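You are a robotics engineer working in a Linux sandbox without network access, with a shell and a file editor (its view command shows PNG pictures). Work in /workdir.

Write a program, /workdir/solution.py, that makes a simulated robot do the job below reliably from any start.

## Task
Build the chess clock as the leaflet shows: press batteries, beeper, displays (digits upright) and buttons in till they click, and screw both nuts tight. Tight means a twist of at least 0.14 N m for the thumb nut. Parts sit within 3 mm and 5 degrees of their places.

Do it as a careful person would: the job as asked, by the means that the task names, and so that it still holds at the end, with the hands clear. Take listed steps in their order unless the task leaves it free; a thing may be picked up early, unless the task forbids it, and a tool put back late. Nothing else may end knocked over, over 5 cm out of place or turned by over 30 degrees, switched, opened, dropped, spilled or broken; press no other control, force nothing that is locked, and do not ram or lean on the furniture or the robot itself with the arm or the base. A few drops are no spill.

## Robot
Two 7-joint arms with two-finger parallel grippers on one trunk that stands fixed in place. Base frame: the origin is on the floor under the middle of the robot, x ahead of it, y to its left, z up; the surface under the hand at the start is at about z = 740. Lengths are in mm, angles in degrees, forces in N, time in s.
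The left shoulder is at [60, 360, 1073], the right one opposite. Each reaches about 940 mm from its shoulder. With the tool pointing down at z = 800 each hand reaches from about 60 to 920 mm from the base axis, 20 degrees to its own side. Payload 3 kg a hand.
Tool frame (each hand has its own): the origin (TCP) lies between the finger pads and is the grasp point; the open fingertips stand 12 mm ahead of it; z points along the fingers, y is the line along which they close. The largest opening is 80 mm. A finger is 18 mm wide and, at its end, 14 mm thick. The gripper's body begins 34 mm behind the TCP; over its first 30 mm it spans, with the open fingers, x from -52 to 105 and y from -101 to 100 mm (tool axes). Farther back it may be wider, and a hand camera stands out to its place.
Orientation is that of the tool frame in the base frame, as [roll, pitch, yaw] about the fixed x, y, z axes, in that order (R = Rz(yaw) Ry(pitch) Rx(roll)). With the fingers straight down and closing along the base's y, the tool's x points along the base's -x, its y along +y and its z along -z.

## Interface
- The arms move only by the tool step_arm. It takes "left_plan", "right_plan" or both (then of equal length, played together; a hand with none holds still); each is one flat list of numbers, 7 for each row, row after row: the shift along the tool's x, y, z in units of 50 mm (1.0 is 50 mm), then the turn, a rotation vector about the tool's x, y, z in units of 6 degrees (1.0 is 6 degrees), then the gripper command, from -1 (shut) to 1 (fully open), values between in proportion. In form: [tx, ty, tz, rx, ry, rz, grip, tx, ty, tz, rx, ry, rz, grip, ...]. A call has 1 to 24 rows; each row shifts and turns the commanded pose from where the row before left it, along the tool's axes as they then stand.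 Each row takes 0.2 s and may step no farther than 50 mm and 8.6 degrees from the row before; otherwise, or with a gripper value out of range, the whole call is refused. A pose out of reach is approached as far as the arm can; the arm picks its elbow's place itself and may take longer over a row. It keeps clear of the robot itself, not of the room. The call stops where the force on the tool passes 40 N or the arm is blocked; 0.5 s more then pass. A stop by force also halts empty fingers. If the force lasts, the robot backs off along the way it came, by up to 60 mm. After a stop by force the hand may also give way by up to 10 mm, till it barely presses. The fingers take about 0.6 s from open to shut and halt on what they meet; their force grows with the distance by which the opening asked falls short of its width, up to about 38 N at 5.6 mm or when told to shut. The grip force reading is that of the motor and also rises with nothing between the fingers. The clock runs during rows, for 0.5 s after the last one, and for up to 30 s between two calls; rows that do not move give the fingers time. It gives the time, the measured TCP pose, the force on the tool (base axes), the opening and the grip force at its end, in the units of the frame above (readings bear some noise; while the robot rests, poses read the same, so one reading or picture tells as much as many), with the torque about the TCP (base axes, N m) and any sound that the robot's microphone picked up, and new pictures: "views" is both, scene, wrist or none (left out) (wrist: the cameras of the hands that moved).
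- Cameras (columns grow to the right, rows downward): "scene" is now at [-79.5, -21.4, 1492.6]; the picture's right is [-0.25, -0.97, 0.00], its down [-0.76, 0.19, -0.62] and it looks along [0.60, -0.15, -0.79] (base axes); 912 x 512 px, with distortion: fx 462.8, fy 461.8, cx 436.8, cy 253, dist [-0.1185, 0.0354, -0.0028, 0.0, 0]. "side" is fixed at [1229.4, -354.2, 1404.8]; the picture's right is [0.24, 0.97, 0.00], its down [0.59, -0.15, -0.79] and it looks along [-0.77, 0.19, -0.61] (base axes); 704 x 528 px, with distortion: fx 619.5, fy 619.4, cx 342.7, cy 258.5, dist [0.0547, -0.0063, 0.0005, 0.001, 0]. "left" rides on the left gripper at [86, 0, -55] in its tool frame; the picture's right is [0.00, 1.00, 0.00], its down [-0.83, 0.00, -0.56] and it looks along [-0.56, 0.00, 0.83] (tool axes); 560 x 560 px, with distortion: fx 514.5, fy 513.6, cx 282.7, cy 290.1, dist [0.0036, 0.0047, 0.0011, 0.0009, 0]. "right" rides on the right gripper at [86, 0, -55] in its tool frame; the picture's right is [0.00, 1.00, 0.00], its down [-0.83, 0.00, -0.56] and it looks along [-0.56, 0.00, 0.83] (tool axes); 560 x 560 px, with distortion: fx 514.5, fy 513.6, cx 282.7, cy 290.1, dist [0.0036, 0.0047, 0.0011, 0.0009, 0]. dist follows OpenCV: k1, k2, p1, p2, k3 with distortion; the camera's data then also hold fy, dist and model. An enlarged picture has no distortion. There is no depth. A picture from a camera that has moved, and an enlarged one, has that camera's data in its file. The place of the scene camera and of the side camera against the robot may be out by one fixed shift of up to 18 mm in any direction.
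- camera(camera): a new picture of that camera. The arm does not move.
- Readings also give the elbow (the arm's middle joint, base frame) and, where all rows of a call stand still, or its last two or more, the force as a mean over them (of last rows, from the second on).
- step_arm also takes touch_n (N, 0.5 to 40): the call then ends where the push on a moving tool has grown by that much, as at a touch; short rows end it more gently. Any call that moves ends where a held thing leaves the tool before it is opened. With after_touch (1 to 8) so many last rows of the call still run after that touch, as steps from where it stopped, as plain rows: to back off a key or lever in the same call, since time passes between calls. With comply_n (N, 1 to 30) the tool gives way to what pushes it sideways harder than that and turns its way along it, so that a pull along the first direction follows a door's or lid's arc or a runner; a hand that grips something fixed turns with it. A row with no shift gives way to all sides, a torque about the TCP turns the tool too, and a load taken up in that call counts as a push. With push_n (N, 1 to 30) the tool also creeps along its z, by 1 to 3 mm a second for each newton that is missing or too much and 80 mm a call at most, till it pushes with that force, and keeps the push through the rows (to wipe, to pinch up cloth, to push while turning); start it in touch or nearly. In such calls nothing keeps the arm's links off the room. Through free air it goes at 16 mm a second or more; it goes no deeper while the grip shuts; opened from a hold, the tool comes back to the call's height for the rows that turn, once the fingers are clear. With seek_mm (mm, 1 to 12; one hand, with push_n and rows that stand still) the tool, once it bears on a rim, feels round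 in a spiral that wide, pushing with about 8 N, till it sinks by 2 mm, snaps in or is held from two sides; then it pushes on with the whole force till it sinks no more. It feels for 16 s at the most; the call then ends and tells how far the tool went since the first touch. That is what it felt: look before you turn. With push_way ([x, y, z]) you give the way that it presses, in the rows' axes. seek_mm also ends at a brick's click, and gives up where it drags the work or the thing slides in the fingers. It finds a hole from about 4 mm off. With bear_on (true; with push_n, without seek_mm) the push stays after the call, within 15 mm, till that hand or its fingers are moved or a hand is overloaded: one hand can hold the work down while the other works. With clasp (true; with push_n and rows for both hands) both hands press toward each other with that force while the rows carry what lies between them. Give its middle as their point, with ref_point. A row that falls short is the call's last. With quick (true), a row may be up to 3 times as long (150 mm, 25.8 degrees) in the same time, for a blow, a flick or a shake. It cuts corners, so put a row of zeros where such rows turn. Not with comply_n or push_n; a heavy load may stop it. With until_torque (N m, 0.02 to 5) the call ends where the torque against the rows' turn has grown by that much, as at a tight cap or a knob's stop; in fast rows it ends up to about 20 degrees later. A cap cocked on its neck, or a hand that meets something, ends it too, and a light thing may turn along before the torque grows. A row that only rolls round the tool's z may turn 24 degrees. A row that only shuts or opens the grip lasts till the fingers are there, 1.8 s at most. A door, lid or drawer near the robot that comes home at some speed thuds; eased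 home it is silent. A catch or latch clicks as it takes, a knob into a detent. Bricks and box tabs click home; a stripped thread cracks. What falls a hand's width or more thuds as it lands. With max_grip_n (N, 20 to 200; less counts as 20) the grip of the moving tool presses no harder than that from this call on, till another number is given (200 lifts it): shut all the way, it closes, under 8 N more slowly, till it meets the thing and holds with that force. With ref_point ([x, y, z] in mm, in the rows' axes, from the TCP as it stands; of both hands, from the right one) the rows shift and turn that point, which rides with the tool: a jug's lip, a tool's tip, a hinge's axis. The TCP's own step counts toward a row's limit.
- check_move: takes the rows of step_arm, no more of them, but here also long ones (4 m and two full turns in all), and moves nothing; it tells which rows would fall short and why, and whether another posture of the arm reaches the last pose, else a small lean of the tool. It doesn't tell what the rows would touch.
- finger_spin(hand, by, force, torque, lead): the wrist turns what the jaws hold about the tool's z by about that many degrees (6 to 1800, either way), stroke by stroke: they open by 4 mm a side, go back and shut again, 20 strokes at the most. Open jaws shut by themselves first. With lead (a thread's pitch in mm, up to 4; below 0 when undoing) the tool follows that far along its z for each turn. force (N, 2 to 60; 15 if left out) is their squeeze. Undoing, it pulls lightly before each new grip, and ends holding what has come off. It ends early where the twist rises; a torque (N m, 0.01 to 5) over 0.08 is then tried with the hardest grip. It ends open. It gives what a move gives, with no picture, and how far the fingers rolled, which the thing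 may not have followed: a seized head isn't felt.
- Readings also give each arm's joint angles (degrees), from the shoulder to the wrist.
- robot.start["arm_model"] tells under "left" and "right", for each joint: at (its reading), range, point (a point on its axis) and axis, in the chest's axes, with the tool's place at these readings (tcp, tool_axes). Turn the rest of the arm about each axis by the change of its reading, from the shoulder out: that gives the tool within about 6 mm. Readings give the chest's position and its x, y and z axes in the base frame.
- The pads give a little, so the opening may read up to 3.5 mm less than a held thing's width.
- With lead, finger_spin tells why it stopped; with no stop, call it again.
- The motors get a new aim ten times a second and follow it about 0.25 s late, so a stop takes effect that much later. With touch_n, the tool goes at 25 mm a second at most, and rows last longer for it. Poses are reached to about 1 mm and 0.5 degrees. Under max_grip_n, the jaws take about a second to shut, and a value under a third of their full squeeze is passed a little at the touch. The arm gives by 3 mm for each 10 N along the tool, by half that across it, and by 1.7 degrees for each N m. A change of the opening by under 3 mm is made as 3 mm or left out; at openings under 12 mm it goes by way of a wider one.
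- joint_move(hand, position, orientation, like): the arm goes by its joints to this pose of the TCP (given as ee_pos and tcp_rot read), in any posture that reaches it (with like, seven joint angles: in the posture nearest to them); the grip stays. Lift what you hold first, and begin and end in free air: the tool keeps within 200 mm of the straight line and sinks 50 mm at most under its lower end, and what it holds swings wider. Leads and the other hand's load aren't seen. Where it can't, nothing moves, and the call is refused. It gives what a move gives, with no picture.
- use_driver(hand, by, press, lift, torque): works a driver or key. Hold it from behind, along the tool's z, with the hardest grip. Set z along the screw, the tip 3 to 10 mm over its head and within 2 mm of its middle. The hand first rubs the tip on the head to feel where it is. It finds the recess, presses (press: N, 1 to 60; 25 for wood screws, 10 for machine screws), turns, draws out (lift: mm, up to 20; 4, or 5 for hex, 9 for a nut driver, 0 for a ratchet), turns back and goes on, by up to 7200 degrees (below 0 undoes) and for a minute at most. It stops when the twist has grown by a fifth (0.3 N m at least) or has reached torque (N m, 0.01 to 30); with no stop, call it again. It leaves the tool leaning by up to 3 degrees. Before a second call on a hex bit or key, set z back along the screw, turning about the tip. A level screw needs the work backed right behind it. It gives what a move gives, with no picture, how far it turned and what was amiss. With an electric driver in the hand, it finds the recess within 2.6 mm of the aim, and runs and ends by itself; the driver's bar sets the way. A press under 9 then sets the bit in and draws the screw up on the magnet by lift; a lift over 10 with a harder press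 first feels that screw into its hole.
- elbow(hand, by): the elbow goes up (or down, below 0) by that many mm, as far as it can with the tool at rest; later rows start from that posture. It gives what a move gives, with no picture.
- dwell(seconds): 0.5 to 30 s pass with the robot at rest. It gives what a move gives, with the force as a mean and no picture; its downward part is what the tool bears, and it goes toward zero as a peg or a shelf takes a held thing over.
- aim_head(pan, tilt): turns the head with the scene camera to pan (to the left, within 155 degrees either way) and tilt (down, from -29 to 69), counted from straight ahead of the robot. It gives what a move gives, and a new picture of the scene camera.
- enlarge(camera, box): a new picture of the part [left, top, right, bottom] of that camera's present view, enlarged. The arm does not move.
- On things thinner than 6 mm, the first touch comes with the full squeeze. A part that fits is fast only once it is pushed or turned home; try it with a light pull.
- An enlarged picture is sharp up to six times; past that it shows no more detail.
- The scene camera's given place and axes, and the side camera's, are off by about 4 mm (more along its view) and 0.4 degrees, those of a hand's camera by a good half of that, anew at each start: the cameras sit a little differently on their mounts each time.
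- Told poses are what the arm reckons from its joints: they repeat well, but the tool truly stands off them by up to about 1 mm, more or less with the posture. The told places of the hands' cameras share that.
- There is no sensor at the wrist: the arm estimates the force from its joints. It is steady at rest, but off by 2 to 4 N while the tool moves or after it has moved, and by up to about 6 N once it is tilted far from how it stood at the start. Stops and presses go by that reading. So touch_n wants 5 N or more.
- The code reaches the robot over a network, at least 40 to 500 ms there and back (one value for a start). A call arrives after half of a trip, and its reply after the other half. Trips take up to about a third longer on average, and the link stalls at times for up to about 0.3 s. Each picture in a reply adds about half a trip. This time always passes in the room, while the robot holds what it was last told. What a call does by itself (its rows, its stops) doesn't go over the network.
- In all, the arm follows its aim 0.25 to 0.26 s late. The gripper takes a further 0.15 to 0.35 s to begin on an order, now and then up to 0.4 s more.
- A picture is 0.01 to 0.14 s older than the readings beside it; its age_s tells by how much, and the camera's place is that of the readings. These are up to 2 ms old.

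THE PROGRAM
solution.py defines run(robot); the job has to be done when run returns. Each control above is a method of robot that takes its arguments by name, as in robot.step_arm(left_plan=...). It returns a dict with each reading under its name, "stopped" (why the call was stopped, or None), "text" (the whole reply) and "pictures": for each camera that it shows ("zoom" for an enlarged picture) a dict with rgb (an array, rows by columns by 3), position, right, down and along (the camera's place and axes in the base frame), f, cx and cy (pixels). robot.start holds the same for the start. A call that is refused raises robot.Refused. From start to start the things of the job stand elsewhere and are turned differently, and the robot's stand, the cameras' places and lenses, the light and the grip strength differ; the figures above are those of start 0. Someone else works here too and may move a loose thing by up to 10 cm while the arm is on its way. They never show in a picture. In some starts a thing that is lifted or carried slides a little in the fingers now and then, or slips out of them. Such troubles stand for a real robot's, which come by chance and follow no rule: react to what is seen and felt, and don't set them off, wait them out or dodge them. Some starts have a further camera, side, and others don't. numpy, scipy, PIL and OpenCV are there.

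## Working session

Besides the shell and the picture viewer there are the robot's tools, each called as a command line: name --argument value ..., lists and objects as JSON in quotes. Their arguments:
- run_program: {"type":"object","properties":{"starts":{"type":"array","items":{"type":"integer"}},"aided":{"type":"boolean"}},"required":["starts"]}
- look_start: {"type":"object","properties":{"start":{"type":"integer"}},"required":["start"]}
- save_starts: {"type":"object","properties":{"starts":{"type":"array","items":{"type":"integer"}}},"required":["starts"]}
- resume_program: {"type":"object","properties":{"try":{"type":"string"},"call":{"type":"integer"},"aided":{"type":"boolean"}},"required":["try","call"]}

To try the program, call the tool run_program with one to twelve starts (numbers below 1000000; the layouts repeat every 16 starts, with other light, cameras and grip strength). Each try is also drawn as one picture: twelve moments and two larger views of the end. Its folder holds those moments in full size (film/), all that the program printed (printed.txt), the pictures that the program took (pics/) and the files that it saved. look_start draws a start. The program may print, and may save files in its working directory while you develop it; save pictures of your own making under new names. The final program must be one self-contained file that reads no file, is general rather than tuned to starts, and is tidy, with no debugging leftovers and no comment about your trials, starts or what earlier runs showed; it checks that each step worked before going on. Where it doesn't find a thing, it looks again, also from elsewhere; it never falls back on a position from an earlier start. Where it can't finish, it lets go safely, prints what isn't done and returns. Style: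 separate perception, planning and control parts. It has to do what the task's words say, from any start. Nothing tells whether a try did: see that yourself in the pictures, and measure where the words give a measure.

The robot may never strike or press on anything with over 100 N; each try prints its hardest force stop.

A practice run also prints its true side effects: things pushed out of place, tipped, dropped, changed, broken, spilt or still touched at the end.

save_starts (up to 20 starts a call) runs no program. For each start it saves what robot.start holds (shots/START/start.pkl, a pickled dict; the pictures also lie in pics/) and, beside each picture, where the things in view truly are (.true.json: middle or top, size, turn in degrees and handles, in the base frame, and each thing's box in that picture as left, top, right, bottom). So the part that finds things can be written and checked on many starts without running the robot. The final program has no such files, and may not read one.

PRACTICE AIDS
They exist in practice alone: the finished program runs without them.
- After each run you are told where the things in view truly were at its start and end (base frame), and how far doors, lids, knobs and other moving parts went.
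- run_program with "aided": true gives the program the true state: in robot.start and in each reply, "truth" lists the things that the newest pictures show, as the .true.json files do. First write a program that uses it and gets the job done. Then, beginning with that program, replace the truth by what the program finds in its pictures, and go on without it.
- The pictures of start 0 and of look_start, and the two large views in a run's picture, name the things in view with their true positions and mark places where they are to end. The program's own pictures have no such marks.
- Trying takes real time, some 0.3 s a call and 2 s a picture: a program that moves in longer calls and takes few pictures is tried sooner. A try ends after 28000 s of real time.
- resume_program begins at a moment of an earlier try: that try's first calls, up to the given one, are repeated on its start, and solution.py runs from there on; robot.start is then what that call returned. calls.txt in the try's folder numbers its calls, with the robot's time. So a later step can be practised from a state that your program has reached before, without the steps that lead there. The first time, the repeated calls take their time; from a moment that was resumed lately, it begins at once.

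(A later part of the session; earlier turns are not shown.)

run_program --starts '[2024,2025,2026,2027,2028,2029,2030,2031,2032,2033,2034,2035]' --aided false

```text
start 2024: the program ran to its end; ended at 2296 s after 1079 calls; force stops 0; side effects: none; picture: runs/058_start2024/film.png
truly, at the start (base frame, mm): clock case middle [801.0, 42.0, 764.0], turned -89.0 degrees; circuit board middle [609.0, 403.0, 757.0], turned 166.0 degrees; rocker bar middle [682.0, -83.0, 760.0], turned -91.0 degrees; clock cover middle [817.0, -204.0, 754.0], turned -110.0 degrees; white plunger middle [628.0, -160.0, 766.0], turned 104.0 degrees; black plunger middle [658.0, 151.0, 758.0], turned -2.0 degrees; battery middle [869.0, 219.0, 747.0], turned -107.0 degrees; battery middle [524.0, 189.0, 747.0], turned 102.0 degrees; beeper middle [712.0, 117.0, 747.0], turned -83.0 degrees; clock display middle [577.0, 43.0, 747.0], turned 19.0 degrees; clock display middle [588.0, 237.0, 754.0], turned -131.0 degrees; push button middle [650.0, -18.0, 754.0], turned -142.0 degrees; push button middle [677.0, 44.0, 746.0], turned -42.0 degrees; push button middle [683.0, -356.0, 746.0], turned -103.0 degrees; push button middle [653.0, -267.0, 754.0], turned 164.0 degrees; thumb nut middle [623.0, -317.0, 747.0], turned 123.0 degrees
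truly, at the end (base frame, mm): clock case middle [578.0, 87.0, 764.0], turned -88.0 degrees; circuit board middle [564.0, 87.0, 770.0], turned -88.0 degrees; rocker bar middle [611.0, 89.0, 770.0], turned 92.0 degrees; clock cover middle [578.0, 88.0, 780.0], turned -88.0 degrees; white plunger middle [610.0, 140.0, 793.0], turned 137.0 degrees; black plunger middle [614.0, 40.0, 794.0], turned 149.0 degrees; battery middle [565.0, 47.0, 755.0], turned -88.0 degrees; battery middle [562.0, 127.0, 755.0], turned 92.0 degrees; beeper middle [564.0, 87.0, 753.0], turned -111.0 degrees; clock display middle [574.0, 129.0, 773.0], turned -88.0 degrees; clock display middle [578.0, 45.0, 773.0], turned -88.0 degrees; push button middle [545.0, 99.0, 777.0], turned 28.0 degrees; push button middle [546.0, 73.0, 777.0], turned 136.0 degrees; push button middle [544.0, 125.0, 777.0], turned 2.0 degrees; push button middle [548.0, 47.0, 777.0], turned -123.0 degrees; thumb nut middle [548.0, 13.0, 788.0], turned 141.0 degrees
Setback: the display is not where it was.
Setback: the left battery does not go in.
Setback: the rocker bar cannot be put in as it is held.
The chess clock is built.

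start 2025: the program ran to its end; ended at 1862 s after 977 calls; force stops 0; side effects: none; picture: runs/058_start2025/film.png
truly, at the start (base frame, mm): clock case middle [646.0, -56.0, 764.0], turned 89.0 degrees; circuit board middle [749.0, 127.0, 759.0], turned -23.0 degrees; rocker bar middle [642.0, -261.0, 760.0], turned -90.0 degrees; clock cover middle [750.0, -310.0, 754.0], turned -90.0 degrees; white plunger middle [569.0, -382.0, 766.0], turned -79.0 degrees; black plunger middle [615.0, -516.0, 758.0], turned 81.0 degrees; battery middle [496.0, 169.0, 747.0], turned 101.0 degrees; battery middle [755.0, -137.0, 747.0], turned 99.0 degrees; beeper middle [501.0, -44.0, 747.0], turned -109.0 degrees; clock display middle [519.0, 284.0, 747.0], turned -88.0 degrees; clock display middle [589.0, 140.0, 755.0], turned -18.0 degrees; push button middle [899.0, -318.0, 746.0], turned -73.0 degrees; push button middle [668.0, -511.0, 746.0], turned 61.0 degrees; push button middle [842.0, -156.0, 746.0], turned -16.0 degrees; push button middle [711.0, -184.0, 746.0], turned 79.0 degrees; thumb nut middle [516.0, -452.0, 750.0], turned 103.0 degrees
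truly, at the end (base frame, mm): clock case middle [650.0, -57.0, 764.0], turned 87.0 degrees; circuit board middle [665.0, -59.0, 770.0], turned 87.0 degrees; rocker bar middle [617.0, -56.0, 770.0], turned 88.0 degrees; clock cover middle [651.0, -57.0, 780.0], turned 87.0 degrees; white plunger middle [615.0, -106.0, 793.0], turned -51.0 degrees; black plunger middle [620.0, -6.0, 794.0], turned 138.0 degrees; battery middle [662.0, -98.0, 755.0], turned 88.0 degrees; battery middle [666.0, -18.0, 755.0], turned 88.0 degrees; beeper middle [664.0, -58.0, 753.0], turned -111.0 degrees; clock display middle [655.0, -16.0, 773.0], turned 87.0 degrees; clock display middle [651.0, -100.0, 773.0], turned 87.0 degrees; push button middle [685.0, -20.0, 777.0], turned 133.0 degrees; push button middle [681.0, -98.0, 777.0], turned -2.0 degrees; push button middle [683.0, -46.0, 777.0], turned -47.0 degrees; push button middle [682.0, -72.0, 777.0], turned 54.0 degrees; thumb nut middle [685.0, 14.0, 788.0], turned 27.0 degrees
Setback: the button has slid in the fingers.
Setback: the rocker bar cannot be put in as it is held.
The chess clock is built.

start 2026: the program ran to its end; ended at 2166 s after 945 calls; force stops 0; side effects: none; picture: runs/058_start2026/film.png
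truly, at the start (base frame, mm): clock case middle [660.0, -30.0, 764.0], turned -90.0 degrees; circuit board middle [789.0, 167.0, 752.0], turned 78.0 degrees; rocker bar middle [609.0, -219.0, 760.0], turned -91.0 degrees; clock cover middle [802.0, -305.0, 754.0], turned -106.0 degrees; white plunger middle [569.0, -235.0, 766.0], turned -15.0 degrees; black plunger middle [618.0, -482.0, 758.0], turned -115.0 degrees; battery middle [613.0, 137.0, 754.0], turned -96.0 degrees; battery middle [653.0, 143.0, 755.0], turned 76.0 degrees; beeper middle [756.0, 344.0, 755.0], turned 22.0 degrees; clock display middle [509.0, 187.0, 747.0], turned -106.0 degrees; clock display middle [761.0, -64.0, 747.0], turned 167.0 degrees; push button middle [573.0, 97.0, 746.0], turned -101.0 degrees; push button middle [628.0, -324.0, 754.0], turned 89.0 degrees; push button middle [737.0, -168.0, 746.0], turned -58.0 degrees; push button middle [699.0, -149.0, 746.0], turned 120.0 degrees; thumb nut middle [561.0, -96.0, 747.0], turned -134.0 degrees
truly, at the end (base frame, mm): clock case middle [660.0, -34.0, 764.0], turned -92.0 degrees; circuit board middle [646.0, -33.0, 770.0], turned -92.0 degrees; rocker bar middle [694.0, -35.0, 770.0], turned -92.0 degrees; clock cover middle [660.0, -33.0, 780.0], turned -92.0 degrees; white plunger middle [697.0, 16.0, 793.0], turned -4.0 degrees; black plunger middle [693.0, -84.0, 794.0], turned -73.0 degrees; battery middle [645.0, -73.0, 755.0], turned -93.0 degrees; battery middle [648.0, 7.0, 756.0], turned 88.0 degrees; beeper middle [646.0, -33.0, 753.0], turned -39.0 degrees; clock display middle [659.0, 8.0, 773.0], turned -92.0 degrees; clock display middle [656.0, -76.0, 773.0], turned -93.0 degrees; push button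 middle [629.0, 6.0, 777.0], turned -1.0 degrees; push button middle [626.0, -71.0, 777.0], turned 98.0 degrees; push button middle [627.0, -45.0, 777.0], turned -46.0 degrees; push button middle [628.0, -20.0, 777.0], turned -136.0 degrees; thumb nut middle [625.0, -106.0, 788.0], turned -137.0 degrees
Setback: the right arm was stopped: stopped in row 6 (right hand): the held thing left the tool; the commanded pose is now the measured one.
The chess clock is built.

start 2027: the program ran to its end; ended at 1756 s after 891 calls; force stops 1, the hardest at 40 N; side effects: none; picture: runs/058_start2027/film.png
truly, at the start (base frame, mm): clock case middle [553.0, -17.0, 764.0], turned 177.0 degrees; circuit board middle [728.0, 108.0, 747.0], turned -110.0 degrees; rocker bar middle [572.0, -180.0, 760.0], turned -90.0 degrees; clock cover middle [705.0, -201.0, 754.0], turned -95.0 degrees; white plunger middle [651.0, -331.0, 758.0], turned 138.0 degrees; black plunger middle [802.0, -254.0, 758.0], turned 166.0 degrees; battery middle [617.0, 401.0, 755.0], turned -25.0 degrees; battery middle [528.0, 307.0, 755.0], turned -14.0 degrees; beeper middle [597.0, 102.0, 747.0], turned -93.0 degrees; clock display middle [753.0, 279.0, 751.0], turned 139.0 degrees; clock display middle [519.0, 171.0, 752.0], turned -124.0 degrees; push button middle [529.0, 104.0, 746.0], turned -177.0 degrees; push button middle [440.0, -223.0, 746.0], turned 153.0 degrees; push button middle [533.0, -438.0, 746.0], turned 171.0 degrees; push button middle [436.0, -160.0, 746.0], turned -89.0 degrees; thumb nut middle [622.0, -334.0, 750.0], turned -91.0 degrees
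truly, at the end (base frame, mm): clock case middle [554.0, -22.0, 764.0], turned 175.0 degrees; circuit board middle [555.0, -9.0, 770.0], turned 175.0 degrees; rocker bar middle [551.0, -56.0, 770.0], turned 175.0 degrees; clock cover middle [554.0, -23.0, 780.0], turned 175.0 degrees; white plunger middle [602.0, -61.0, 793.0], turned -166.0 degrees; black plunger middle [502.0, -52.0, 794.0], turned -169.0 degrees; battery middle [515.0, -5.0, 755.0], turned -5.0 degrees; battery middle [595.0, -12.0, 755.0], turned -5.0 degrees; beeper middle [555.0, -8.0, 753.0], turned -21.0 degrees; clock display middle [596.0, -24.0, 773.0], turned 175.0 degrees; clock display middle [512.0, -17.0, 773.0], turned 175.0 degrees; push button middle [570.0, 8.0, 777.0], turned 132.0 degrees; push button middle [518.0, 13.0, 777.0], turned 125.0 degrees; push button middle [596.0, 6.0, 777.0], turned -89.0 degrees; push button middle [544.0, 10.0, 777.0], turned 34.0 degrees; thumb nut middle [484.0, 16.0, 788.0], turned 178.0 degrees
The chess clock is built.

start 2028: the program ran to its end; ended at 1994 s after 975 calls; force stops 0; side effects: none; picture: runs/058_start2028/film.png
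truly, at the start (base frame, mm): clock case middle [656.0, 73.0, 764.0], turned 1.0 degrees; circuit board middle [759.0, 212.0, 759.0], turned -141.0 degrees; rocker bar middle [622.0, -180.0, 760.0], turned -90.0 degrees; clock cover middle [774.0, -167.0, 754.0], turned -172.0 degrees; white plunger middle [734.0, -281.0, 758.0], turned 66.0 degrees; black plunger middle [552.0, -52.0, 758.0], turned -75.0 degrees; battery middle [494.0, 320.0, 747.0], turned 157.0 degrees; battery middle [697.0, -47.0, 747.0], turned -12.0 degrees; beeper middle [515.0, 97.0, 747.0], turned -55.0 degrees; clock display middle [502.0, 183.0, 747.0], turned 122.0 degrees; clock display middle [645.0, 402.0, 747.0], turned -94.0 degrees; push button middle [814.0, 73.0, 746.0], turned 152.0 degrees; push button middle [763.0, -25.0, 746.0], turned 102.0 degrees; push button middle [532.0, -175.0, 754.0], turned -97.0 degrees; push button middle [633.0, -466.0, 746.0], turned -150.0 degrees; thumb nut middle [526.0, -434.0, 747.0], turned 122.0 degrees
truly, at the end (base frame, mm): clock case middle [653.0, 68.0, 764.0], turned -2.0 degrees; circuit board middle [652.0, 54.0, 770.0], turned -2.0 degrees; rocker bar middle [654.0, 101.0, 770.0], turned -2.0 degrees; clock cover middle [653.0, 68.0, 780.0], turned -2.0 degrees; white plunger middle [605.0, 103.0, 794.0], turned 103.0 degrees; black plunger middle [705.0, 100.0, 793.0], turned -46.0 degrees; battery middle [612.0, 55.0, 755.0], turned 178.0 degrees; battery middle [692.0, 53.0, 755.0], turned -2.0 degrees; beeper middle [652.0, 54.0, 753.0], turned 19.0 degrees; clock display middle [695.0, 65.0, 773.0], turned -2.0 degrees; clock display middle [611.0, 67.0, 773.0], turned -2.0 degrees; push button middle [691.0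, 35.0, 777.0], turned -121.0 degrees; push button middle [613.0, 37.0, 777.0], turned -93.0 degrees; push button middle [639.0, 36.0, 777.0], turned -46.0 degrees; push button middle [665.0, 35.0, 777.0], turned -135.0 degrees; thumb nut middle [725.0, 34.0, 788.0], turned 106.0 degrees
Setback: the left arm was stopped: stopped in row 9 (left hand): the held thing left the tool; the commanded pose is now the measured one.
Setback: the left arm was stopped: stopped in row 14 (left hand): the held thing left the tool; the commanded pose is now the measured one.
Setback: the left arm was stopped: stopped in row 13 (left hand): the held thing left the tool; the commanded pose is now the measured one.
Setback: the right arm was stopped: stopped in row 8 (right hand): the held thing left the tool; the commanded pose is now the measured one.
The chess clock is built.

start 2029: the program ran to its end; ended at 1836 s after 938 calls; force stops 0; side effects: none; picture: runs/058_start2029/film.png
truly, at the start (base frame, mm): clock case middle [633.0, 39.0, 764.0], turned -91.0 degrees; circuit board middle [671.0, 227.0, 762.0], turned 85.0 degrees; rocker bar middle [566.0, -158.0, 760.0], turned -88.0 degrees; clock cover middle [704.0, -198.0, 754.0], turned -97.0 degrees; white plunger middle [787.0, -369.0, 758.0], turned 93.0 degrees; black plunger middle [560.0, -394.0, 758.0], turned 17.0 degrees; battery middle [516.0, 447.0, 747.0], turned 17.0 degrees; battery middle [491.0, 196.0, 755.0], turned 162.0 degrees; beeper middle [434.0, 228.0, 747.0], turned 69.0 degrees; clock display middle [521.0, 64.0, 747.0], turned 103.0 degrees; clock display middle [460.0, 106.0, 747.0], turned -90.0 degrees; push button middle [754.0, 78.0, 746.0], turned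 -82.0 degrees; push button middle [468.0, 17.0, 746.0], turned -54.0 degrees; push button middle [591.0, -249.0, 754.0], turned -102.0 degrees; push button middle [528.0, -124.0, 754.0], turned -60.0 degrees; thumb nut middle [425.0, -372.0, 747.0], turned -2.0 degrees
truly, at the end (base frame, mm): clock case middle [634.0, 39.0, 764.0], turned -91.0 degrees; circuit board middle [621.0, 39.0, 770.0], turned -91.0 degrees; rocker bar middle [668.0, 38.0, 770.0], turned -91.0 degrees; clock cover middle [635.0, 39.0, 780.0], turned -91.0 degrees; white plunger middle [671.0, 88.0, 793.0], turned 138.0 degrees; black plunger middle [668.0, -11.0, 793.0], turned 45.0 degrees; battery middle [621.0, 79.0, 755.0], turned -91.0 degrees; battery middle [619.0, -1.0, 755.0], turned -91.0 degrees; beeper middle [620.0, 39.0, 753.0], turned 53.0 degrees; clock display middle [632.0, -4.0, 773.0], turned -91.0 degrees; clock display middle [634.0, 80.0, 773.0], turned -91.0 degrees; push button middle [603.0, 26.0, 777.0], turned -61.0 degrees; push button middle [604.0, 78.0, 777.0], turned -13.0 degrees; push button middle [602.0, 0.0, 777.0], turned -78.0 degrees; push button middle [603.0, 52.0, 777.0], turned -135.0 degrees; thumb nut middle [601.0, -34.0, 788.0], turned 3.0 degrees
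Setback: the left arm was stopped: stopped in row 5 (left hand): the held thing left the tool; the commanded pose is now the measured one.
Setback: the left arm was stopped: stopped in row 20 (left hand): the held thing left the tool; the commanded pose is now the measured one.
Setback: the left arm was stopped: stopped (left hand): the held thing left the tool; the commanded pose is now the measured one.
Setback: the right arm was stopped: stopped in row 4 (right hand): the held thing left the tool; the commanded pose is now the measured one.
The chess clock is built.

start 2030: the program ran to its end; ended at 1745 s after 880 calls; force stops 0; side effects: none; picture: runs/058_start2030/film.png
truly, at the start (base frame, mm): clock case middle [635.0, 66.0, 764.0], turned 11.0 degrees; circuit board middle [777.0, 283.0, 752.0], turned -90.0 degrees; rocker bar middle [622.0, -180.0, 760.0], turned -90.0 degrees; clock cover middle [850.0, -320.0, 754.0], turned -26.0 degrees; white plunger middle [522.0, -186.0, 766.0], turned -169.0 degrees; black plunger middle [523.0, -350.0, 766.0], turned 7.0 degrees; battery middle [497.0, 176.0, 747.0], turned -136.0 degrees; battery middle [609.0, 396.0, 755.0], turned 170.0 degrees; beeper middle [563.0, -51.0, 747.0], turned -42.0 degrees; clock display middle [498.0, 258.0, 747.0], turned -130.0 degrees; clock display middle [600.0, 222.0, 755.0], turned -6.0 degrees; push button middle [783.0, -87.0, 746.0], turned 10.0 degrees; push button middle [513.0, -17.0, 746.0], turned -111.0 degrees; push button middle [517.0, -64.0, 746.0], turned 178.0 degrees; push button middle [537.0, -112.0, 754.0], turned -69.0 degrees; thumb nut middle [775.0, -196.0, 747.0], turned -120.0 degrees
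truly, at the end (base frame, mm): clock case middle [633.0, 61.0, 764.0], turned 11.0 degrees; circuit board middle [636.0, 47.0, 770.0], turned 11.0 degrees; rocker bar middle [627.0, 94.0, 770.0], turned -169.0 degrees; clock cover middle [634.0, 61.0, 780.0], turned 11.0 degrees; white plunger middle [579.0, 86.0, 794.0], turned -146.0 degrees; black plunger middle [677.0, 104.0, 793.0], turned 49.0 degrees; battery middle [597.0, 40.0, 755.0], turned 11.0 degrees; battery middle [675.0, 55.0, 755.0], turned 11.0 degrees; beeper middle [636.0, 47.0, 753.0], turned -90.0 degrees; clock display middle [592.0, 51.0, 773.0], turned 11.0 degrees; clock display middle [675.0, 67.0, 773.0], turned 11.0 degrees; push button middle [601.0, 22.0, 777.0], turned -78.0 degrees; push button middle [652.0, 32.0, 777.0], turned -142.0 degrees; push button middle [627.0, 27.0, 777.0], turned -31.0 degrees; push button middle [678.0, 37.0, 777.0], turned 58.0 degrees; thumb nut middle [568.0, 16.0, 788.0], turned -153.0 degrees
Setback: the fingers closed to 0.0 mm on the button.
Setback: the right arm was stopped: stopped in row 9 (right hand): the held thing left the tool; the commanded pose is now the measured one.
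Setback: there is no room for the fingers round the rocker bar.
Setback: there is no room for the fingers round the rocker bar.
The chess clock is built.

start 2031: the program ran to its end; ended at 1945 s after 866 calls; force stops 0; side effects: none; picture: runs/058_start2031/film.png
truly, at the start (base frame, mm): clock case middle [671.0, 12.0, 764.0], turned -178.0 degrees; circuit board middle [719.0, 171.0, 759.0], turned -59.0 degrees; rocker bar middle [586.0, -163.0, 760.0], turned -91.0 degrees; clock cover middle [724.0, -242.0, 754.0], turned -90.0 degrees; white plunger middle [458.0, -210.0, 758.0], turned 103.0 degrees; black plunger middle [563.0, -431.0, 758.0], turned -92.0 degrees; battery middle [454.0, 116.0, 747.0], turned -116.0 degrees; battery middle [526.0, 38.0, 747.0], turned -136.0 degrees; beeper middle [559.0, 329.0, 755.0], turned 164.0 degrees; clock display middle [522.0, 249.0, 755.0], turned -91.0 degrees; clock display middle [581.0, 414.0, 747.0], turned -19.0 degrees; push button middle [462.0, 242.0, 746.0], turned -125.0 degrees; push button middle [553.0, -111.0, 754.0], turned -19.0 degrees; push button middle [736.0, -399.0, 746.0], turned -2.0 degrees; push button middle [450.0, -36.0, 746.0], turned 74.0 degrees; thumb nut middle [662.0, -119.0, 747.0], turned 177.0 degrees
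truly, at the end (base frame, mm): clock case middle [671.0, 16.0, 764.0], turned -177.0 degrees; circuit board middle [671.0, 30.0, 770.0], turned -177.0 degrees; rocker bar middle [673.0, -17.0, 770.0], turned 3.0 degrees; clock cover middle [672.0, 16.0, 780.0], turned -177.0 degrees; white plunger middle [723.0, -15.0, 793.0], turned 120.0 degrees; black plunger middle [624.0, -21.0, 794.0], turned -45.0 degrees; battery middle [630.0, 28.0, 755.0], turned 2.0 degrees; battery middle [710.0, 32.0, 755.0], turned 3.0 degrees; beeper middle [670.0, 30.0, 753.0], turned -147.0 degrees; clock display middle [629.0, 16.0, 773.0], turned -177.0 degrees; clock display middle [713.0, 20.0, 773.0], turned -177.0 degrees; push button middle [631.0, 46.0, 777.0], turned 48.0 degrees; push button middle [657.0, 48.0, 777.0], turned -131.0 degrees; push button middle [709.0, 50.0, 777.0], turned -84.0 degrees; push button middle [683.0, 49.0, 777.0], turned 140.0 degrees; thumb nut middle [596.0, 44.0, 788.0], turned 103.0 degrees
Setback: there is no room for the fingers round the button.
Setback: the rocker bar cannot be put in as it is held.
The chess clock is built.

start 2032: the program ran to its end; ended at 2250 s after 910 calls; force stops 0; side effects: none; picture: runs/058_start2032/film.png
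truly, at the start (base frame, mm): clock case middle [690.0, -85.0, 764.0], turned 90.0 degrees; circuit board middle [441.0, 133.0, 755.0], turned 103.0 degrees; rocker bar middle [522.0, -280.0, 760.0], turned -90.0 degrees; clock cover middle [676.0, -288.0, 754.0], turned -74.0 degrees; white plunger middle [454.0, -529.0, 758.0], turned -108.0 degrees; black plunger middle [568.0, -211.0, 758.0], turned 171.0 degrees; battery middle [553.0, -32.0, 747.0], turned 137.0 degrees; battery middle [554.0, -147.0, 747.0], turned -3.0 degrees; beeper middle [495.0, -6.0, 747.0], turned 149.0 degrees; clock display middle [470.0, 251.0, 757.0], turned 166.0 degrees; clock display middle [586.0, 266.0, 758.0], turned 41.0 degrees; push button middle [511.0, -112.0, 746.0], turned -17.0 degrees; push button middle [397.0, -384.0, 746.0], turned -87.0 degrees; push button middle [443.0, -345.0, 754.0], turned -89.0 degrees; push button middle [613.0, -414.0, 746.0], turned 67.0 degrees; thumb nut middle [419.0, -121.0, 747.0], turned 83.0 degrees
truly, at the end (base frame, mm): clock case middle [690.0, -92.0, 764.0], turned 86.0 degrees; circuit board middle [705.0, -94.0, 770.0], turned 86.0 degrees; rocker bar middle [657.0, -90.0, 770.0], turned -94.0 degrees; clock cover middle [691.0, -93.0, 780.0], turned 86.0 degrees; white plunger middle [654.0, -140.0, 793.0], turned -53.0 degrees; black plunger middle [661.0, -41.0, 794.0], turned -178.0 degrees; battery middle [701.0, -133.0, 755.0], turned 86.0 degrees; battery middle [707.0, -54.0, 755.0], turned 85.0 degrees; beeper middle [704.0, -94.0, 753.0], turned 144.0 degrees; clock display middle [690.0, -135.0, 773.0], turned 86.0 degrees; clock display middle [696.0, -51.0, 773.0], turned 86.0 degrees; push button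 middle [720.0, -134.0, 777.0], turned -4.0 degrees; push button middle [726.0, -56.0, 777.0], turned 25.0 degrees; push button middle [724.0, -82.0, 777.0], turned -50.0 degrees; push button middle [722.0, -108.0, 777.0], turned 1.0 degrees; thumb nut middle [728.0, -22.0, 788.0], turned 39.0 degrees
Setback: the right arm was stopped: stopped in row 15 (right hand): the held thing left the tool; the commanded pose is now the measured one.
Setback: the right arm was stopped: stopped in row 5 (right hand): the held thing left the tool; the commanded pose is now the measured one.
Setback: the left nut does not come down.
The chess clock is built.

start 2033: the program ran to its end; ended at 1691 s after 811 calls; force stops 0; side effects: none; picture: runs/058_start2033/film.png
truly, at the start (base frame, mm): clock case middle [532.0, -36.0, 764.0], turned -176.0 degrees; circuit board middle [637.0, 248.0, 764.0], turned -94.0 degrees; rocker bar middle [522.0, -230.0, 760.0], turned -90.0 degrees; clock cover middle [725.0, -368.0, 754.0], turned -12.0 degrees; white plunger middle [598.0, -189.0, 758.0], turned -109.0 degrees; black plunger middle [429.0, -455.0, 758.0], turned -79.0 degrees; battery middle [601.0, 67.0, 747.0], turned 17.0 degrees; battery middle [406.0, -5.0, 747.0], turned 121.0 degrees; beeper middle [574.0, 185.0, 755.0], turned -108.0 degrees; clock display middle [531.0, 265.0, 760.0], turned -55.0 degrees; clock display middle [667.0, -79.0, 747.0], turned -112.0 degrees; push button middle [532.0, -459.0, 746.0], turned -120.0 degrees; push button middle [526.0, 64.0, 746.0], turned -156.0 degrees; push button middle [485.0, -456.0, 746.0], turned 55.0 degrees; push button middle [408.0, -505.0, 746.0], turned 171.0 degrees;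 thumb nut middle [604.0, -484.0, 747.0], turned -163.0 degrees
truly, at the end (base frame, mm): clock case middle [532.0, -38.0, 764.0], turned -176.0 degrees; circuit board middle [532.0, -24.0, 770.0], turned -176.0 degrees; rocker bar middle [534.0, -72.0, 770.0], turned -176.0 degrees; clock cover middle [532.0, -38.0, 780.0], turned -176.0 degrees; white plunger middle [584.0, -68.0, 794.0], turned -91.0 degrees; black plunger middle [485.0, -76.0, 793.0], turned -30.0 degrees; battery middle [491.0, -27.0, 755.0], turned 3.0 degrees; battery middle [571.0, -21.0, 755.0], turned 4.0 degrees; beeper middle [531.0, -24.0, 753.0], turned 90.0 degrees; clock display middle [574.0, -33.0, 773.0], turned -176.0 degrees; clock display middle [491.0, -39.0, 773.0], turned -176.0 degrees; push button middle [569.0, -3.0, 777.0], turned -89.0 degrees; push button middle [491.0, -9.0, 777.0], turned 51.0 degrees; push button middle [543.0, -5.0, 777.0], turned -36.0 degrees; push button middle [517.0, -7.0, 777.0], turned -130.0 degrees; thumb nut middle [602.0, -1.0, 788.0], turned -178.0 degrees
Setback: the fingers closed to 0.0 mm on the display.
The chess clock is built.

start 2034: the program ran to its end; ended at 2160 s after 1056 calls; force stops 0; side effects: none; picture: runs/058_start2034/film.png
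truly, at the start (base frame, mm): clock case middle [790.0, -53.0, 764.0], turned -90.0 degrees; circuit board middle [846.0, 225.0, 753.0], turned -174.0 degrees; rocker bar middle [672.0, -280.0, 760.0], turned -90.0 degrees; clock cover middle [838.0, -382.0, 754.0], turned 37.0 degrees; white plunger middle [604.0, -532.0, 758.0], turned -100.0 degrees; black plunger middle [836.0, -245.0, 758.0], turned -58.0 degrees; battery middle [677.0, 29.0, 747.0], turned -177.0 degrees; battery middle [562.0, 32.0, 747.0], turned 160.0 degrees; beeper middle [697.0, -18.0, 747.0], turned -23.0 degrees; clock display middle [583.0, -85.0, 747.0], turned 78.0 degrees; clock display middle [694.0, -152.0, 747.0], turned 40.0 degrees; push button middle [532.0, -428.0, 746.0], turned 120.0 degrees; push button middle [616.0, -161.0, 746.0], turned -18.0 degrees; push button middle [627.0, -238.0, 754.0], turned -147.0 degrees; push button middle [754.0, -220.0, 746.0], turned 133.0 degrees; thumb nut middle [645.0, -36.0, 747.0], turned 122.0 degrees
truly, at the end (base frame, mm): clock case middle [609.0, -36.0, 764.0], turned -92.0 degrees; circuit board middle [596.0, -36.0, 770.0], turned -91.0 degrees; rocker bar middle [644.0, -37.0, 770.0], turned -92.0 degrees; clock cover middle [610.0, -37.0, 780.0], turned -92.0 degrees; white plunger middle [645.0, 12.0, 794.0], turned -42.0 degrees; black plunger middle [642.0, -88.0, 793.0], turned -30.0 degrees; battery middle [596.0, 4.0, 755.0], turned -92.0 degrees; battery middle [594.0, -76.0, 755.0], turned -91.0 degrees; beeper middle [595.0, -36.0, 753.0], turned 110.0 degrees; clock display middle [609.0, 5.0, 773.0], turned -91.0 degrees; clock display middle [607.0, -79.0, 773.0], turned -91.0 degrees; push button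 middle [577.0, -75.0, 777.0], turned -25.0 degrees; push button middle [578.0, -23.0, 777.0], turned -136.0 degrees; push button middle [578.0, -49.0, 777.0], turned -46.0 degrees; push button middle [579.0, 3.0, 777.0], turned -4.0 degrees; thumb nut middle [579.0, 38.0, 788.0], turned 141.0 degrees
Setback: the left arm was stopped: stopped in row 24 (left hand): the held thing left the tool; the commanded pose is now the measured one.
The chess clock is built.

start 2035: the program ran to its end; ended at 1872 s after 903 calls; force stops 0; side effects: none; picture: runs/058_start2035/film.png
truly, at the start (base frame, mm): clock case middle [746.0, -32.0, 764.0], turned -89.0 degrees; circuit board middle [648.0, 426.0, 756.0], turned -82.0 degrees; rocker bar middle [622.0, -180.0, 760.0], turned -90.0 degrees; clock cover middle [752.0, -234.0, 754.0], turned 108.0 degrees; white plunger middle [476.0, -236.0, 758.0], turned 15.0 degrees; black plunger middle [648.0, -370.0, 766.0], turned -95.0 degrees; battery middle [563.0, 125.0, 747.0], turned -77.0 degrees; battery middle [667.0, 108.0, 747.0], turned -19.0 degrees; beeper middle [506.0, -59.0, 747.0], turned -112.0 degrees; clock display middle [509.0, 386.0, 755.0], turned -18.0 degrees; clock display middle [729.0, 222.0, 752.0], turned 147.0 degrees; push button middle [728.0, 112.0, 746.0], turned 170.0 degrees; push button middle [588.0, 20.0, 746.0], turned -117.0 degrees; push button middle [484.0, 74.0, 746.0], turned 125.0 degrees; push button middle [835.0, -86.0, 746.0], turned -35.0 degrees; thumb nut middle [586.0, -22.0, 747.0], turned 154.0 degrees
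truly, at the end (base frame, mm): clock case middle [615.0, -8.0, 764.0], turned -162.0 degrees; circuit board middle [611.0, 6.0, 770.0], turned -161.0 degrees; rocker bar middle [626.0, -40.0, 770.0], turned -162.0 degrees; clock cover middle [616.0, -8.0, 780.0], turned -162.0 degrees; white plunger middle [674.0, -24.0, 793.0], turned 33.0 degrees; black plunger middle [579.0, -55.0, 794.0], turned -32.0 degrees; battery middle [649.0, 18.0, 755.0], turned -161.0 degrees; battery middle [573.0, -8.0, 755.0], turned -162.0 degrees; beeper middle [611.0, 5.0, 753.0], turned -137.0 degrees; clock display middle [575.0, -19.0, 773.0], turned -161.0 degrees; clock display middle [655.0, 8.0, 773.0], turned -161.0 degrees; push button middle [593.0, 19.0, 777.0], turned 66.0 degrees; push button middle [618.0, 27.0, 777.0], turned 164.0 degrees; push button middle [643.0, 35.0, 777.0], turned -70.0 degrees; push button middle [569.0, 11.0, 777.0], turned -118.0 degrees; thumb nut middle [674.0, 45.0, 788.0], turned -93.0 degrees
The chess clock is built.
```

```bash
cd /workdir && cat dev/judge.py | head -50; ls runs/058_start2032 | head; grep -c "" runs/058_start2032/calls.txt; grep -n "finger_spin" runs/058_start2032/calls.txt | cut -c1-260; cat src/66_fitter.py | sed -n 70,123p
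```

```text
"""judge.py: checks pasted truth lines (stdin) against the slots."""
import re,sys,numpy as np
T={'circuit board':[(0,-14,770)],'rocker bar':[(0,34,770)],'clock cover':[(0,0,780)],'white plunger':[(-50,34,793.5)],'black plunger':[(50,34,793.5)],'battery':[(-40,-14,755),(40,-14,755)],'beeper':[(0,-14,753)],'clock display':[(-42,-2,773),(42,-2,773)],'push button':[(x,-32,777) for x in(-39,-13,13,39)],'thumb nut':[(-73,-32,788),(73,-32,788)]}
for l in sys.stdin:
    I=[(m[1].strip(),np.array([float(x) for x in m[2].split(',')]),float(m[3])) for m in re.finditer(r'([a-z ]+) middle \[(.*?)\], turned (-?[\d.]+)',l)]
    if not I: continue
    _,c,a=I[0]; R=np.array([[np.cos(np.radians(a)),np.sin(np.radians(a))],[-np.sin(np.radians(a)),np.cos(np.radians(a))]]); worst=[]
    for n,p,b in I[1:]:
        q=np.r_[R@(p[:2]-c[:2]),p[2]]; d=min(np.linalg.norm(q-t) for t in T[n]); per={'circuit board':360,'clock cover':360,'clock display':360,'battery':180,'rocker bar':180}.get(n)
        worst.append((round(d,1),abs((b-a+per/2)%per-per/2) if per else 0,n))
    print(len(I),max(worst),max(worst,key=lambda w:w[1]))
calls.txt
film
film.png
pics
printed.txt
solution.py
910
659:659 1207.9 s finger_spin
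675:675 1302.4 s finger_spin
684:684 1385.1 s finger_spin
693:693 1467.6 s finger_spin
702:702 1553.0 s finger_spin
711:711 1629.9 s finger_spin
720:720 1711.5 s finger_spin
741:741 1810.3 s finger_spin
750:750 1849.3 s finger_spin
790:790 1968.1 s finger_spin
805:805 2051.3 s finger_spin
814:814 2092.1 s finger_spin
        return arm.expect(stopped, "twist")

    def insert(self, arm, slot):
        """Puts the load in and lets go of it."""
        place, frame = self.align(arm, slot)
        self.crew.link.clicks = 0
        self.lower(arm, slot, arm.load.tool_for(frame @ place), frame)
        self.world.seat(slot, place)
        if slot.kind is NUT:
            self.spin(arm)
            return
        if slot.kind in CLICKING:
            self.press(arm, slot, (12, 20, 28))
        self.handler.release(arm)

    def reach_for(self, slot, height, opening):
        """Brings a hand to a height over a seated part's top, by a new picture; returns its arm."""
        clock, point = self.world.clock, slot.top + height * Z_AXIS
        arm = self.crew.bring_over(clock.pose(point), opening, 50)
        self.inspector.find_clock(arm)
        self.handler.reach_in(arm, Pose(clock.pose(point), arm.aim.R), 15)
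        return arm

    def settle(self, slot):
        """Makes sure that a part sits in its place, and presses it home if it has not clicked yet."""
        if slot not in self.clicked and not self.inspector.check_seat(slot):
            self.world.seat(slot, None)
            raise Setback(f"the {slot.name} does not sit in its place")
        if slot.kind in CLICKING and slot not in self.clicked:
            arm = self.reach_for(slot, FINGERTIP + slot.catch + 1, 0)
            self.crew.link.clicks = 0
            self.press(arm, slot, (20, 28, 34))
            arm.move(arm.pose.lifted(25), shift=6)
            if slot not in self.clicked:
                self.world.seat(slot, None)
                raise Setback(f"the {slot.name} does not click")

    def tighten(self, slot):
        """Screws a nut down and gives it a last twist, bearing on it so that the clock does not turn."""
        if not any(self.spin(self.reach_for(slot, 6.8, 30)) for _ in range(6)):
            raise Setback(f"the {slot.name} does not come down")
        for torque in self.TWISTS:
            arm = self.reach_for(slot, 4.3, 30)
            arm.set_opening(0)
            gripped = arm.width > 16
            rows = [arm.aim @ flat_pose([0, 0, 0], angle) for angle in range(3, 31, 3)]
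            stopped = arm.play(rows, until_torque=torque, push_n=12) if gripped else ""
            arm.aim = arm.pose
            self.handler.release(arm, 11)
            if arm.expect(stopped, "torque"):
                return
        raise Setback(f"the {slot.name} does not get tight")
```

View /workdir/runs/058_start2032/film.png

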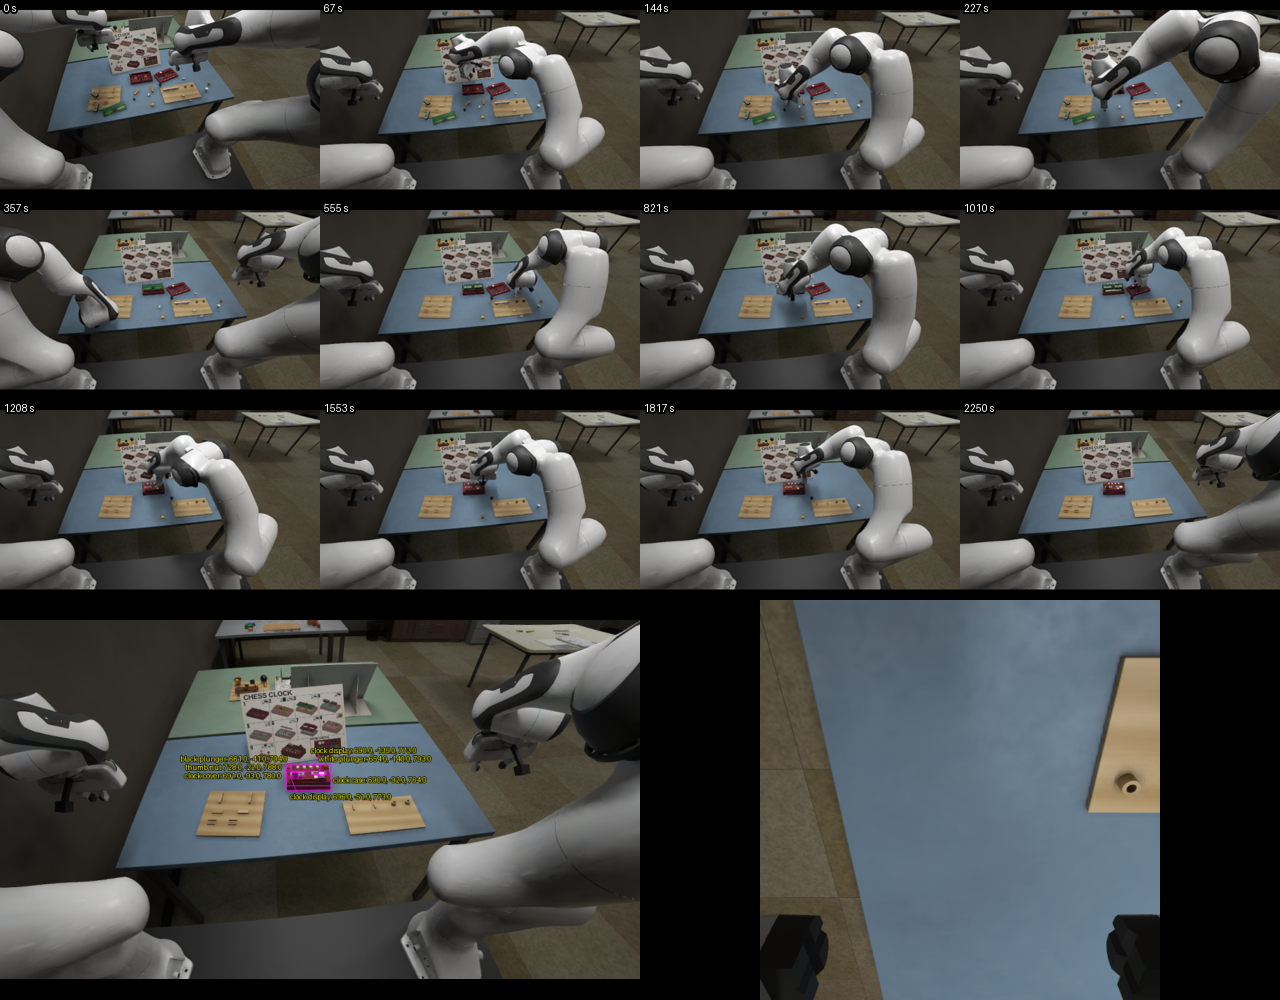

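```bash
cd /workdir && sed -n 40,70p src/66_fitter.py; sed -n 650,765p runs/058_start2032/calls.txt | awk '{printf "%s:%s:%s  ",$1,$2,$4} END{print ""}'; ls runs/058_start2032/pics | grep png | tail -150 | tr '\n' ' '
```

```text
    def lower(self, arm, slot, tool, frame):
        """Lets the load down into its guides; where it meets their rims, it tries round the deepest spot so far."""
        spots, deepest, least = list(self.ALONG if slot.kind is BATTERY else self.AROUND), (0, 0), np.inf
        arm.glide(tool.lifted(slot.entry + 2.5), -Z_AXIS)
        for attempt in range(min(len(spots), self.TRIES)):
            spot = spots.pop(int(np.linalg.norm(np.subtract(spots, deepest), axis=1).argmin()))
            if attempt:
                beside = tool.shifted(0.7 * frame.R @ [*spot, 0]).lifted(arm.height_over(tool))
                arm.move(arm.aim.lifted(5), beside.lifted(5), beside.lifted(2), shift=1.5)
            arm.feel(-(arm.height_over(tool) + 3.5) * Z_AXIS, 6, 1.2)
            if arm.height_over(tool) < slot.catch:
                return
            if arm.height_over(tool) < least - 1.5:
                deepest, least = spot, arm.height_over(tool)
        raise Setback(f"the {slot.name} does not go in")

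    def press(self, arm, slot, forces):
        """Presses harder and harder till the part clicks."""
        for force in forces:
            if not self.crew.link.clicks:
                with contextlib.suppress(Setback):
                    arm.feel(-(slot.catch + 2 + force / 2) * Z_AXIS, force, 1.0)
        if self.crew.link.clicks:
            self.clicked.add(slot)

    def spin(self, arm):
        """Gives the nut between the fingers three turns and leaves it; tells whether it has come down."""
        stopped = arm.command("finger_spin", None, hand=arm.name, by=1080, force=15, torque=0.2, lead=self.PITCH)
        arm.load, arm.opening = None, max(arm.width, 28)
        arm.move(arm.aim.lifted(25), shift=6)
        return arm.expect(stopped, "twist")
650:1134.7:enlarge  651:1135.2:camera  652:1137.5:step_arm  653:1137.7:enlarge  654:1138.1:camera  655:1140.2:step_arm  656:1142.1:step_arm  657:1143.8:step_arm  658:1145.9:step_arm  659:1207.9:finger_spin  660:1209.6:step_arm  661:1216.0:step_arm  662:1220.3:step_arm  663:1221.4:step_arm  664:1222.5:step_arm  665:1222.7:enlarge  666:1224.1:step_arm  667:1224.3:camera  668:1230.2:step_arm  669:1231.3:step_arm  670:1231.5:enlarge  671:1233.6:step_arm  672:1235.7:step_arm  673:1237.4:step_arm  674:1238.7:step_arm  675:1302.4:finger_spin  676:1304.1:step_arm  677:1307.7:step_arm  678:1308.8:step_arm  679:1309.0:enlarge  680:1310.6:step_arm  681:1312.6:step_arm  682:1314.5:step_arm  683:1316.0:step_arm  684:1385.1:finger_spin  685:1386.8:step_arm  686:1388.2:step_arm  687:1389.3:step_arm  688:1389.5:enlarge  689:1391.0:step_arm  690:1393.2:step_arm  691:1395.1:step_arm  692:1396.4:step_arm  693:1467.6:finger_spin  694:1469.4:step_arm  695:1473.6:step_arm  696:1474.7:step_arm  697:1474.9:enlarge  698:1476.5:step_arm  699:1478.4:step_arm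  700:1480.3:step_arm  701:1481.6:step_arm  702:1553.0:finger_spin  703:1554.7:step_arm  704:1556.3:step_arm  705:1557.4:step_arm  706:1557.6:enlarge  707:1559.3:step_arm  708:1561.2:step_arm  709:1562.9:step_arm  710:1564.5:step_arm  711:1629.9:finger_spin  712:1631.6:step_arm  713:1635.8:step_arm  714:1637.0:step_arm  715:1637.2:enlarge  716:1638.8:step_arm  717:1640.9:step_arm  718:1642.6:step_arm  719:1643.9:step_arm  720:1711.5:finger_spin  721:1713.2:step_arm  722:1714.9:dwell  723:1719.1:step_arm  724:1720.2:step_arm  725:1722.0:joint_move  726:1723.4:step_arm  727:1724.6:aim_head  728:1725.0:enlarge  729:1725.3:enlarge  730:1725.6:enlarge  731:1725.9:enlarge  732:1726.2:enlarge  733:1726.5:enlarge  734:1739.2:step_arm  735:1740.3:step_arm  736:1740.5:enlarge  737:1742.4:step_arm  738:1744.3:step_arm  739:1746.2:step_arm  740:1747.5:step_arm  741:1810.3:finger_spin  742:1812.0:step_arm  743:1813.4:step_arm  744:1814.5:step_arm  745:1814.7:enlarge  746:1816.6:step_arm  747:1818.7:step_arm  748:1820.7:step_arm  749:1822.0:step_arm  750:1849.3:finger_spin  751:1851.0:step_arm  752:1852.6:step_arm  753:1853.8:step_arm  754:1854.0:enlarge  755:1856.0:step_arm  756:1857.9:step_arm  757:1859.8:step_arm  758:1861.1:step_arm  759:1862.4:step_arm  760:1864.4:step_arm  761:1865.7:step_arm  762:1867.4:step_arm  763:1870.5:step_arm  764:1871.7:step_arm  765:1871.9:enlarge  
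307_zoom.png 309_zoom.png 311_zoom.png 325_zoom.png 326_right.png 328_zoom.png 329_right.png 341_zoom.png 343_zoom.png 345_zoom.png 348_zoom.png 360_scene.png 361_zoom.png 362_zoom.png 363_zoom.png 364_zoom.png 365_zoom.png 366_zoom.png 370_zoom.png 372_zoom.png 374_zoom.png 377_zoom.png 387_zoom.png 392_zoom.png 394_zoom.png 396_zoom.png 411_zoom.png 412_right.png 415_zoom.png 416_right.png 426_zoom.png 428_zoom.png 430_zoom.png 434_zoom.png 447_zoom.png 451_zoom.png 453_zoom.png 455_zoom.png 469_zoom.png 470_left.png 472_zoom.png 473_left.png 488_zoom.png 490_zoom.png 492_zoom.png 495_zoom.png 505_zoom.png 514_zoom.png 516_zoom.png 518_zoom.png 521_zoom.png 531_zoom.png 535_zoom.png 537_zoom.png 539_zoom.png 554_zoom.png 555_right.png 557_zoom.png 558_right.png 572_zoom.png 574_zoom.png 576_zoom.png 579_zoom.png 588_right.png 589_zoom.png 591_right.png 592_right.png 609_right.png 611_right.png 617_right.png 619_zoom.png 621_zoom.png 624_right.png 636_scene.png 637_zoom.png 638_zoom.png 639_zoom.png 640_zoom.png 641_zoom.png 642_zoom.png 645_right.png 647_zoom.png 649_zoom.png 652_right.png 662_right.png 663_zoom.png 665_right.png 666_right.png 679_zoom.png 681_zoom.png 684_zoom.png 686_zoom.png 688_zoom.png 691_zoom.png 701_zoom.png 702_right.png 705_zoom.png 706_right.png 718_zoom.png 720_right.png 723_zoom.png 733_zoom.png 743_zoom.png 753_zoom.png 763_zoom.png 773_zoom.png 786_scene.png 787_zoom.png 788_zoom.png 789_zoom.png 790_zoom.png 791_zoom.png 792_zoom.png 795_zoom.png 804_zoom.png 814_zoom.png 825_zoom.png 827_zoom.png 829_zoom.png 832_zoom.png 841_zoom.png 842_zoom.png 844_zoom.png 845_right.png 856_zoom.png 858_right.png 861_zoom.png 870_zoom.png 880_right.png 891_right.png 902_zoom.png 904_zoom.png 906_zoom.png 909_zoom.png 919_zoom.png 920_zoom.png 922_zoom.png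 923_zoom.png 933_zoom.png 935_zoom.png 938_zoom.png 940_zoom.png 942_zoom.png 946_zoom.png 955_zoom.png 956_zoom.png 958_zoom.png 959_right.png 969_zoom.png 971_right.png 
```

```bash
cd /workdir/runs/058_start2032/pics && python ../../../dev/m.py 320 1600 705_zoom.png 718_zoom.png 723_zoom.png 733_zoom.png 743_zoom.png 753_zoom.png 763_zoom.png 773_zoom.png 795_zoom.png 804_zoom.png 814_zoom.png 825_zoom.png 870_zoom.png 969_zoom.png 971_right.png; cat ../../../dev/m.py | head
```

```text
import sys,cv2,glob,numpy as np
# m.py height width files... : flow montage into tmp/a.png
H,Wd=int(sys.argv[1]),int(sys.argv[2]); rows=[[]]
for f in sys.argv[3:]:
    i=cv2.imread(f); i=cv2.resize(i,(i.shape[1]*H//i.shape[0],H),interpolation=cv2.INTER_AREA); cv2.putText(i,f.split('/')[-1][:-4],(3,14),0,.5,(0,255,0),1)
    if sum(x.shape[1] for x in rows[-1])+i.shape[1]>Wd and rows[-1]: rows.append([])
    rows[-1].append(i)
rows=[np.hstack(r) for r in rows]; w=max(r.shape[1] for r in rows)
cv2.imwrite('/workdir/tmp/a.png',np.vstack([np.pad(r,((0,0),(0,w-r.shape[1]),(0,0))) for r in rows]))
```

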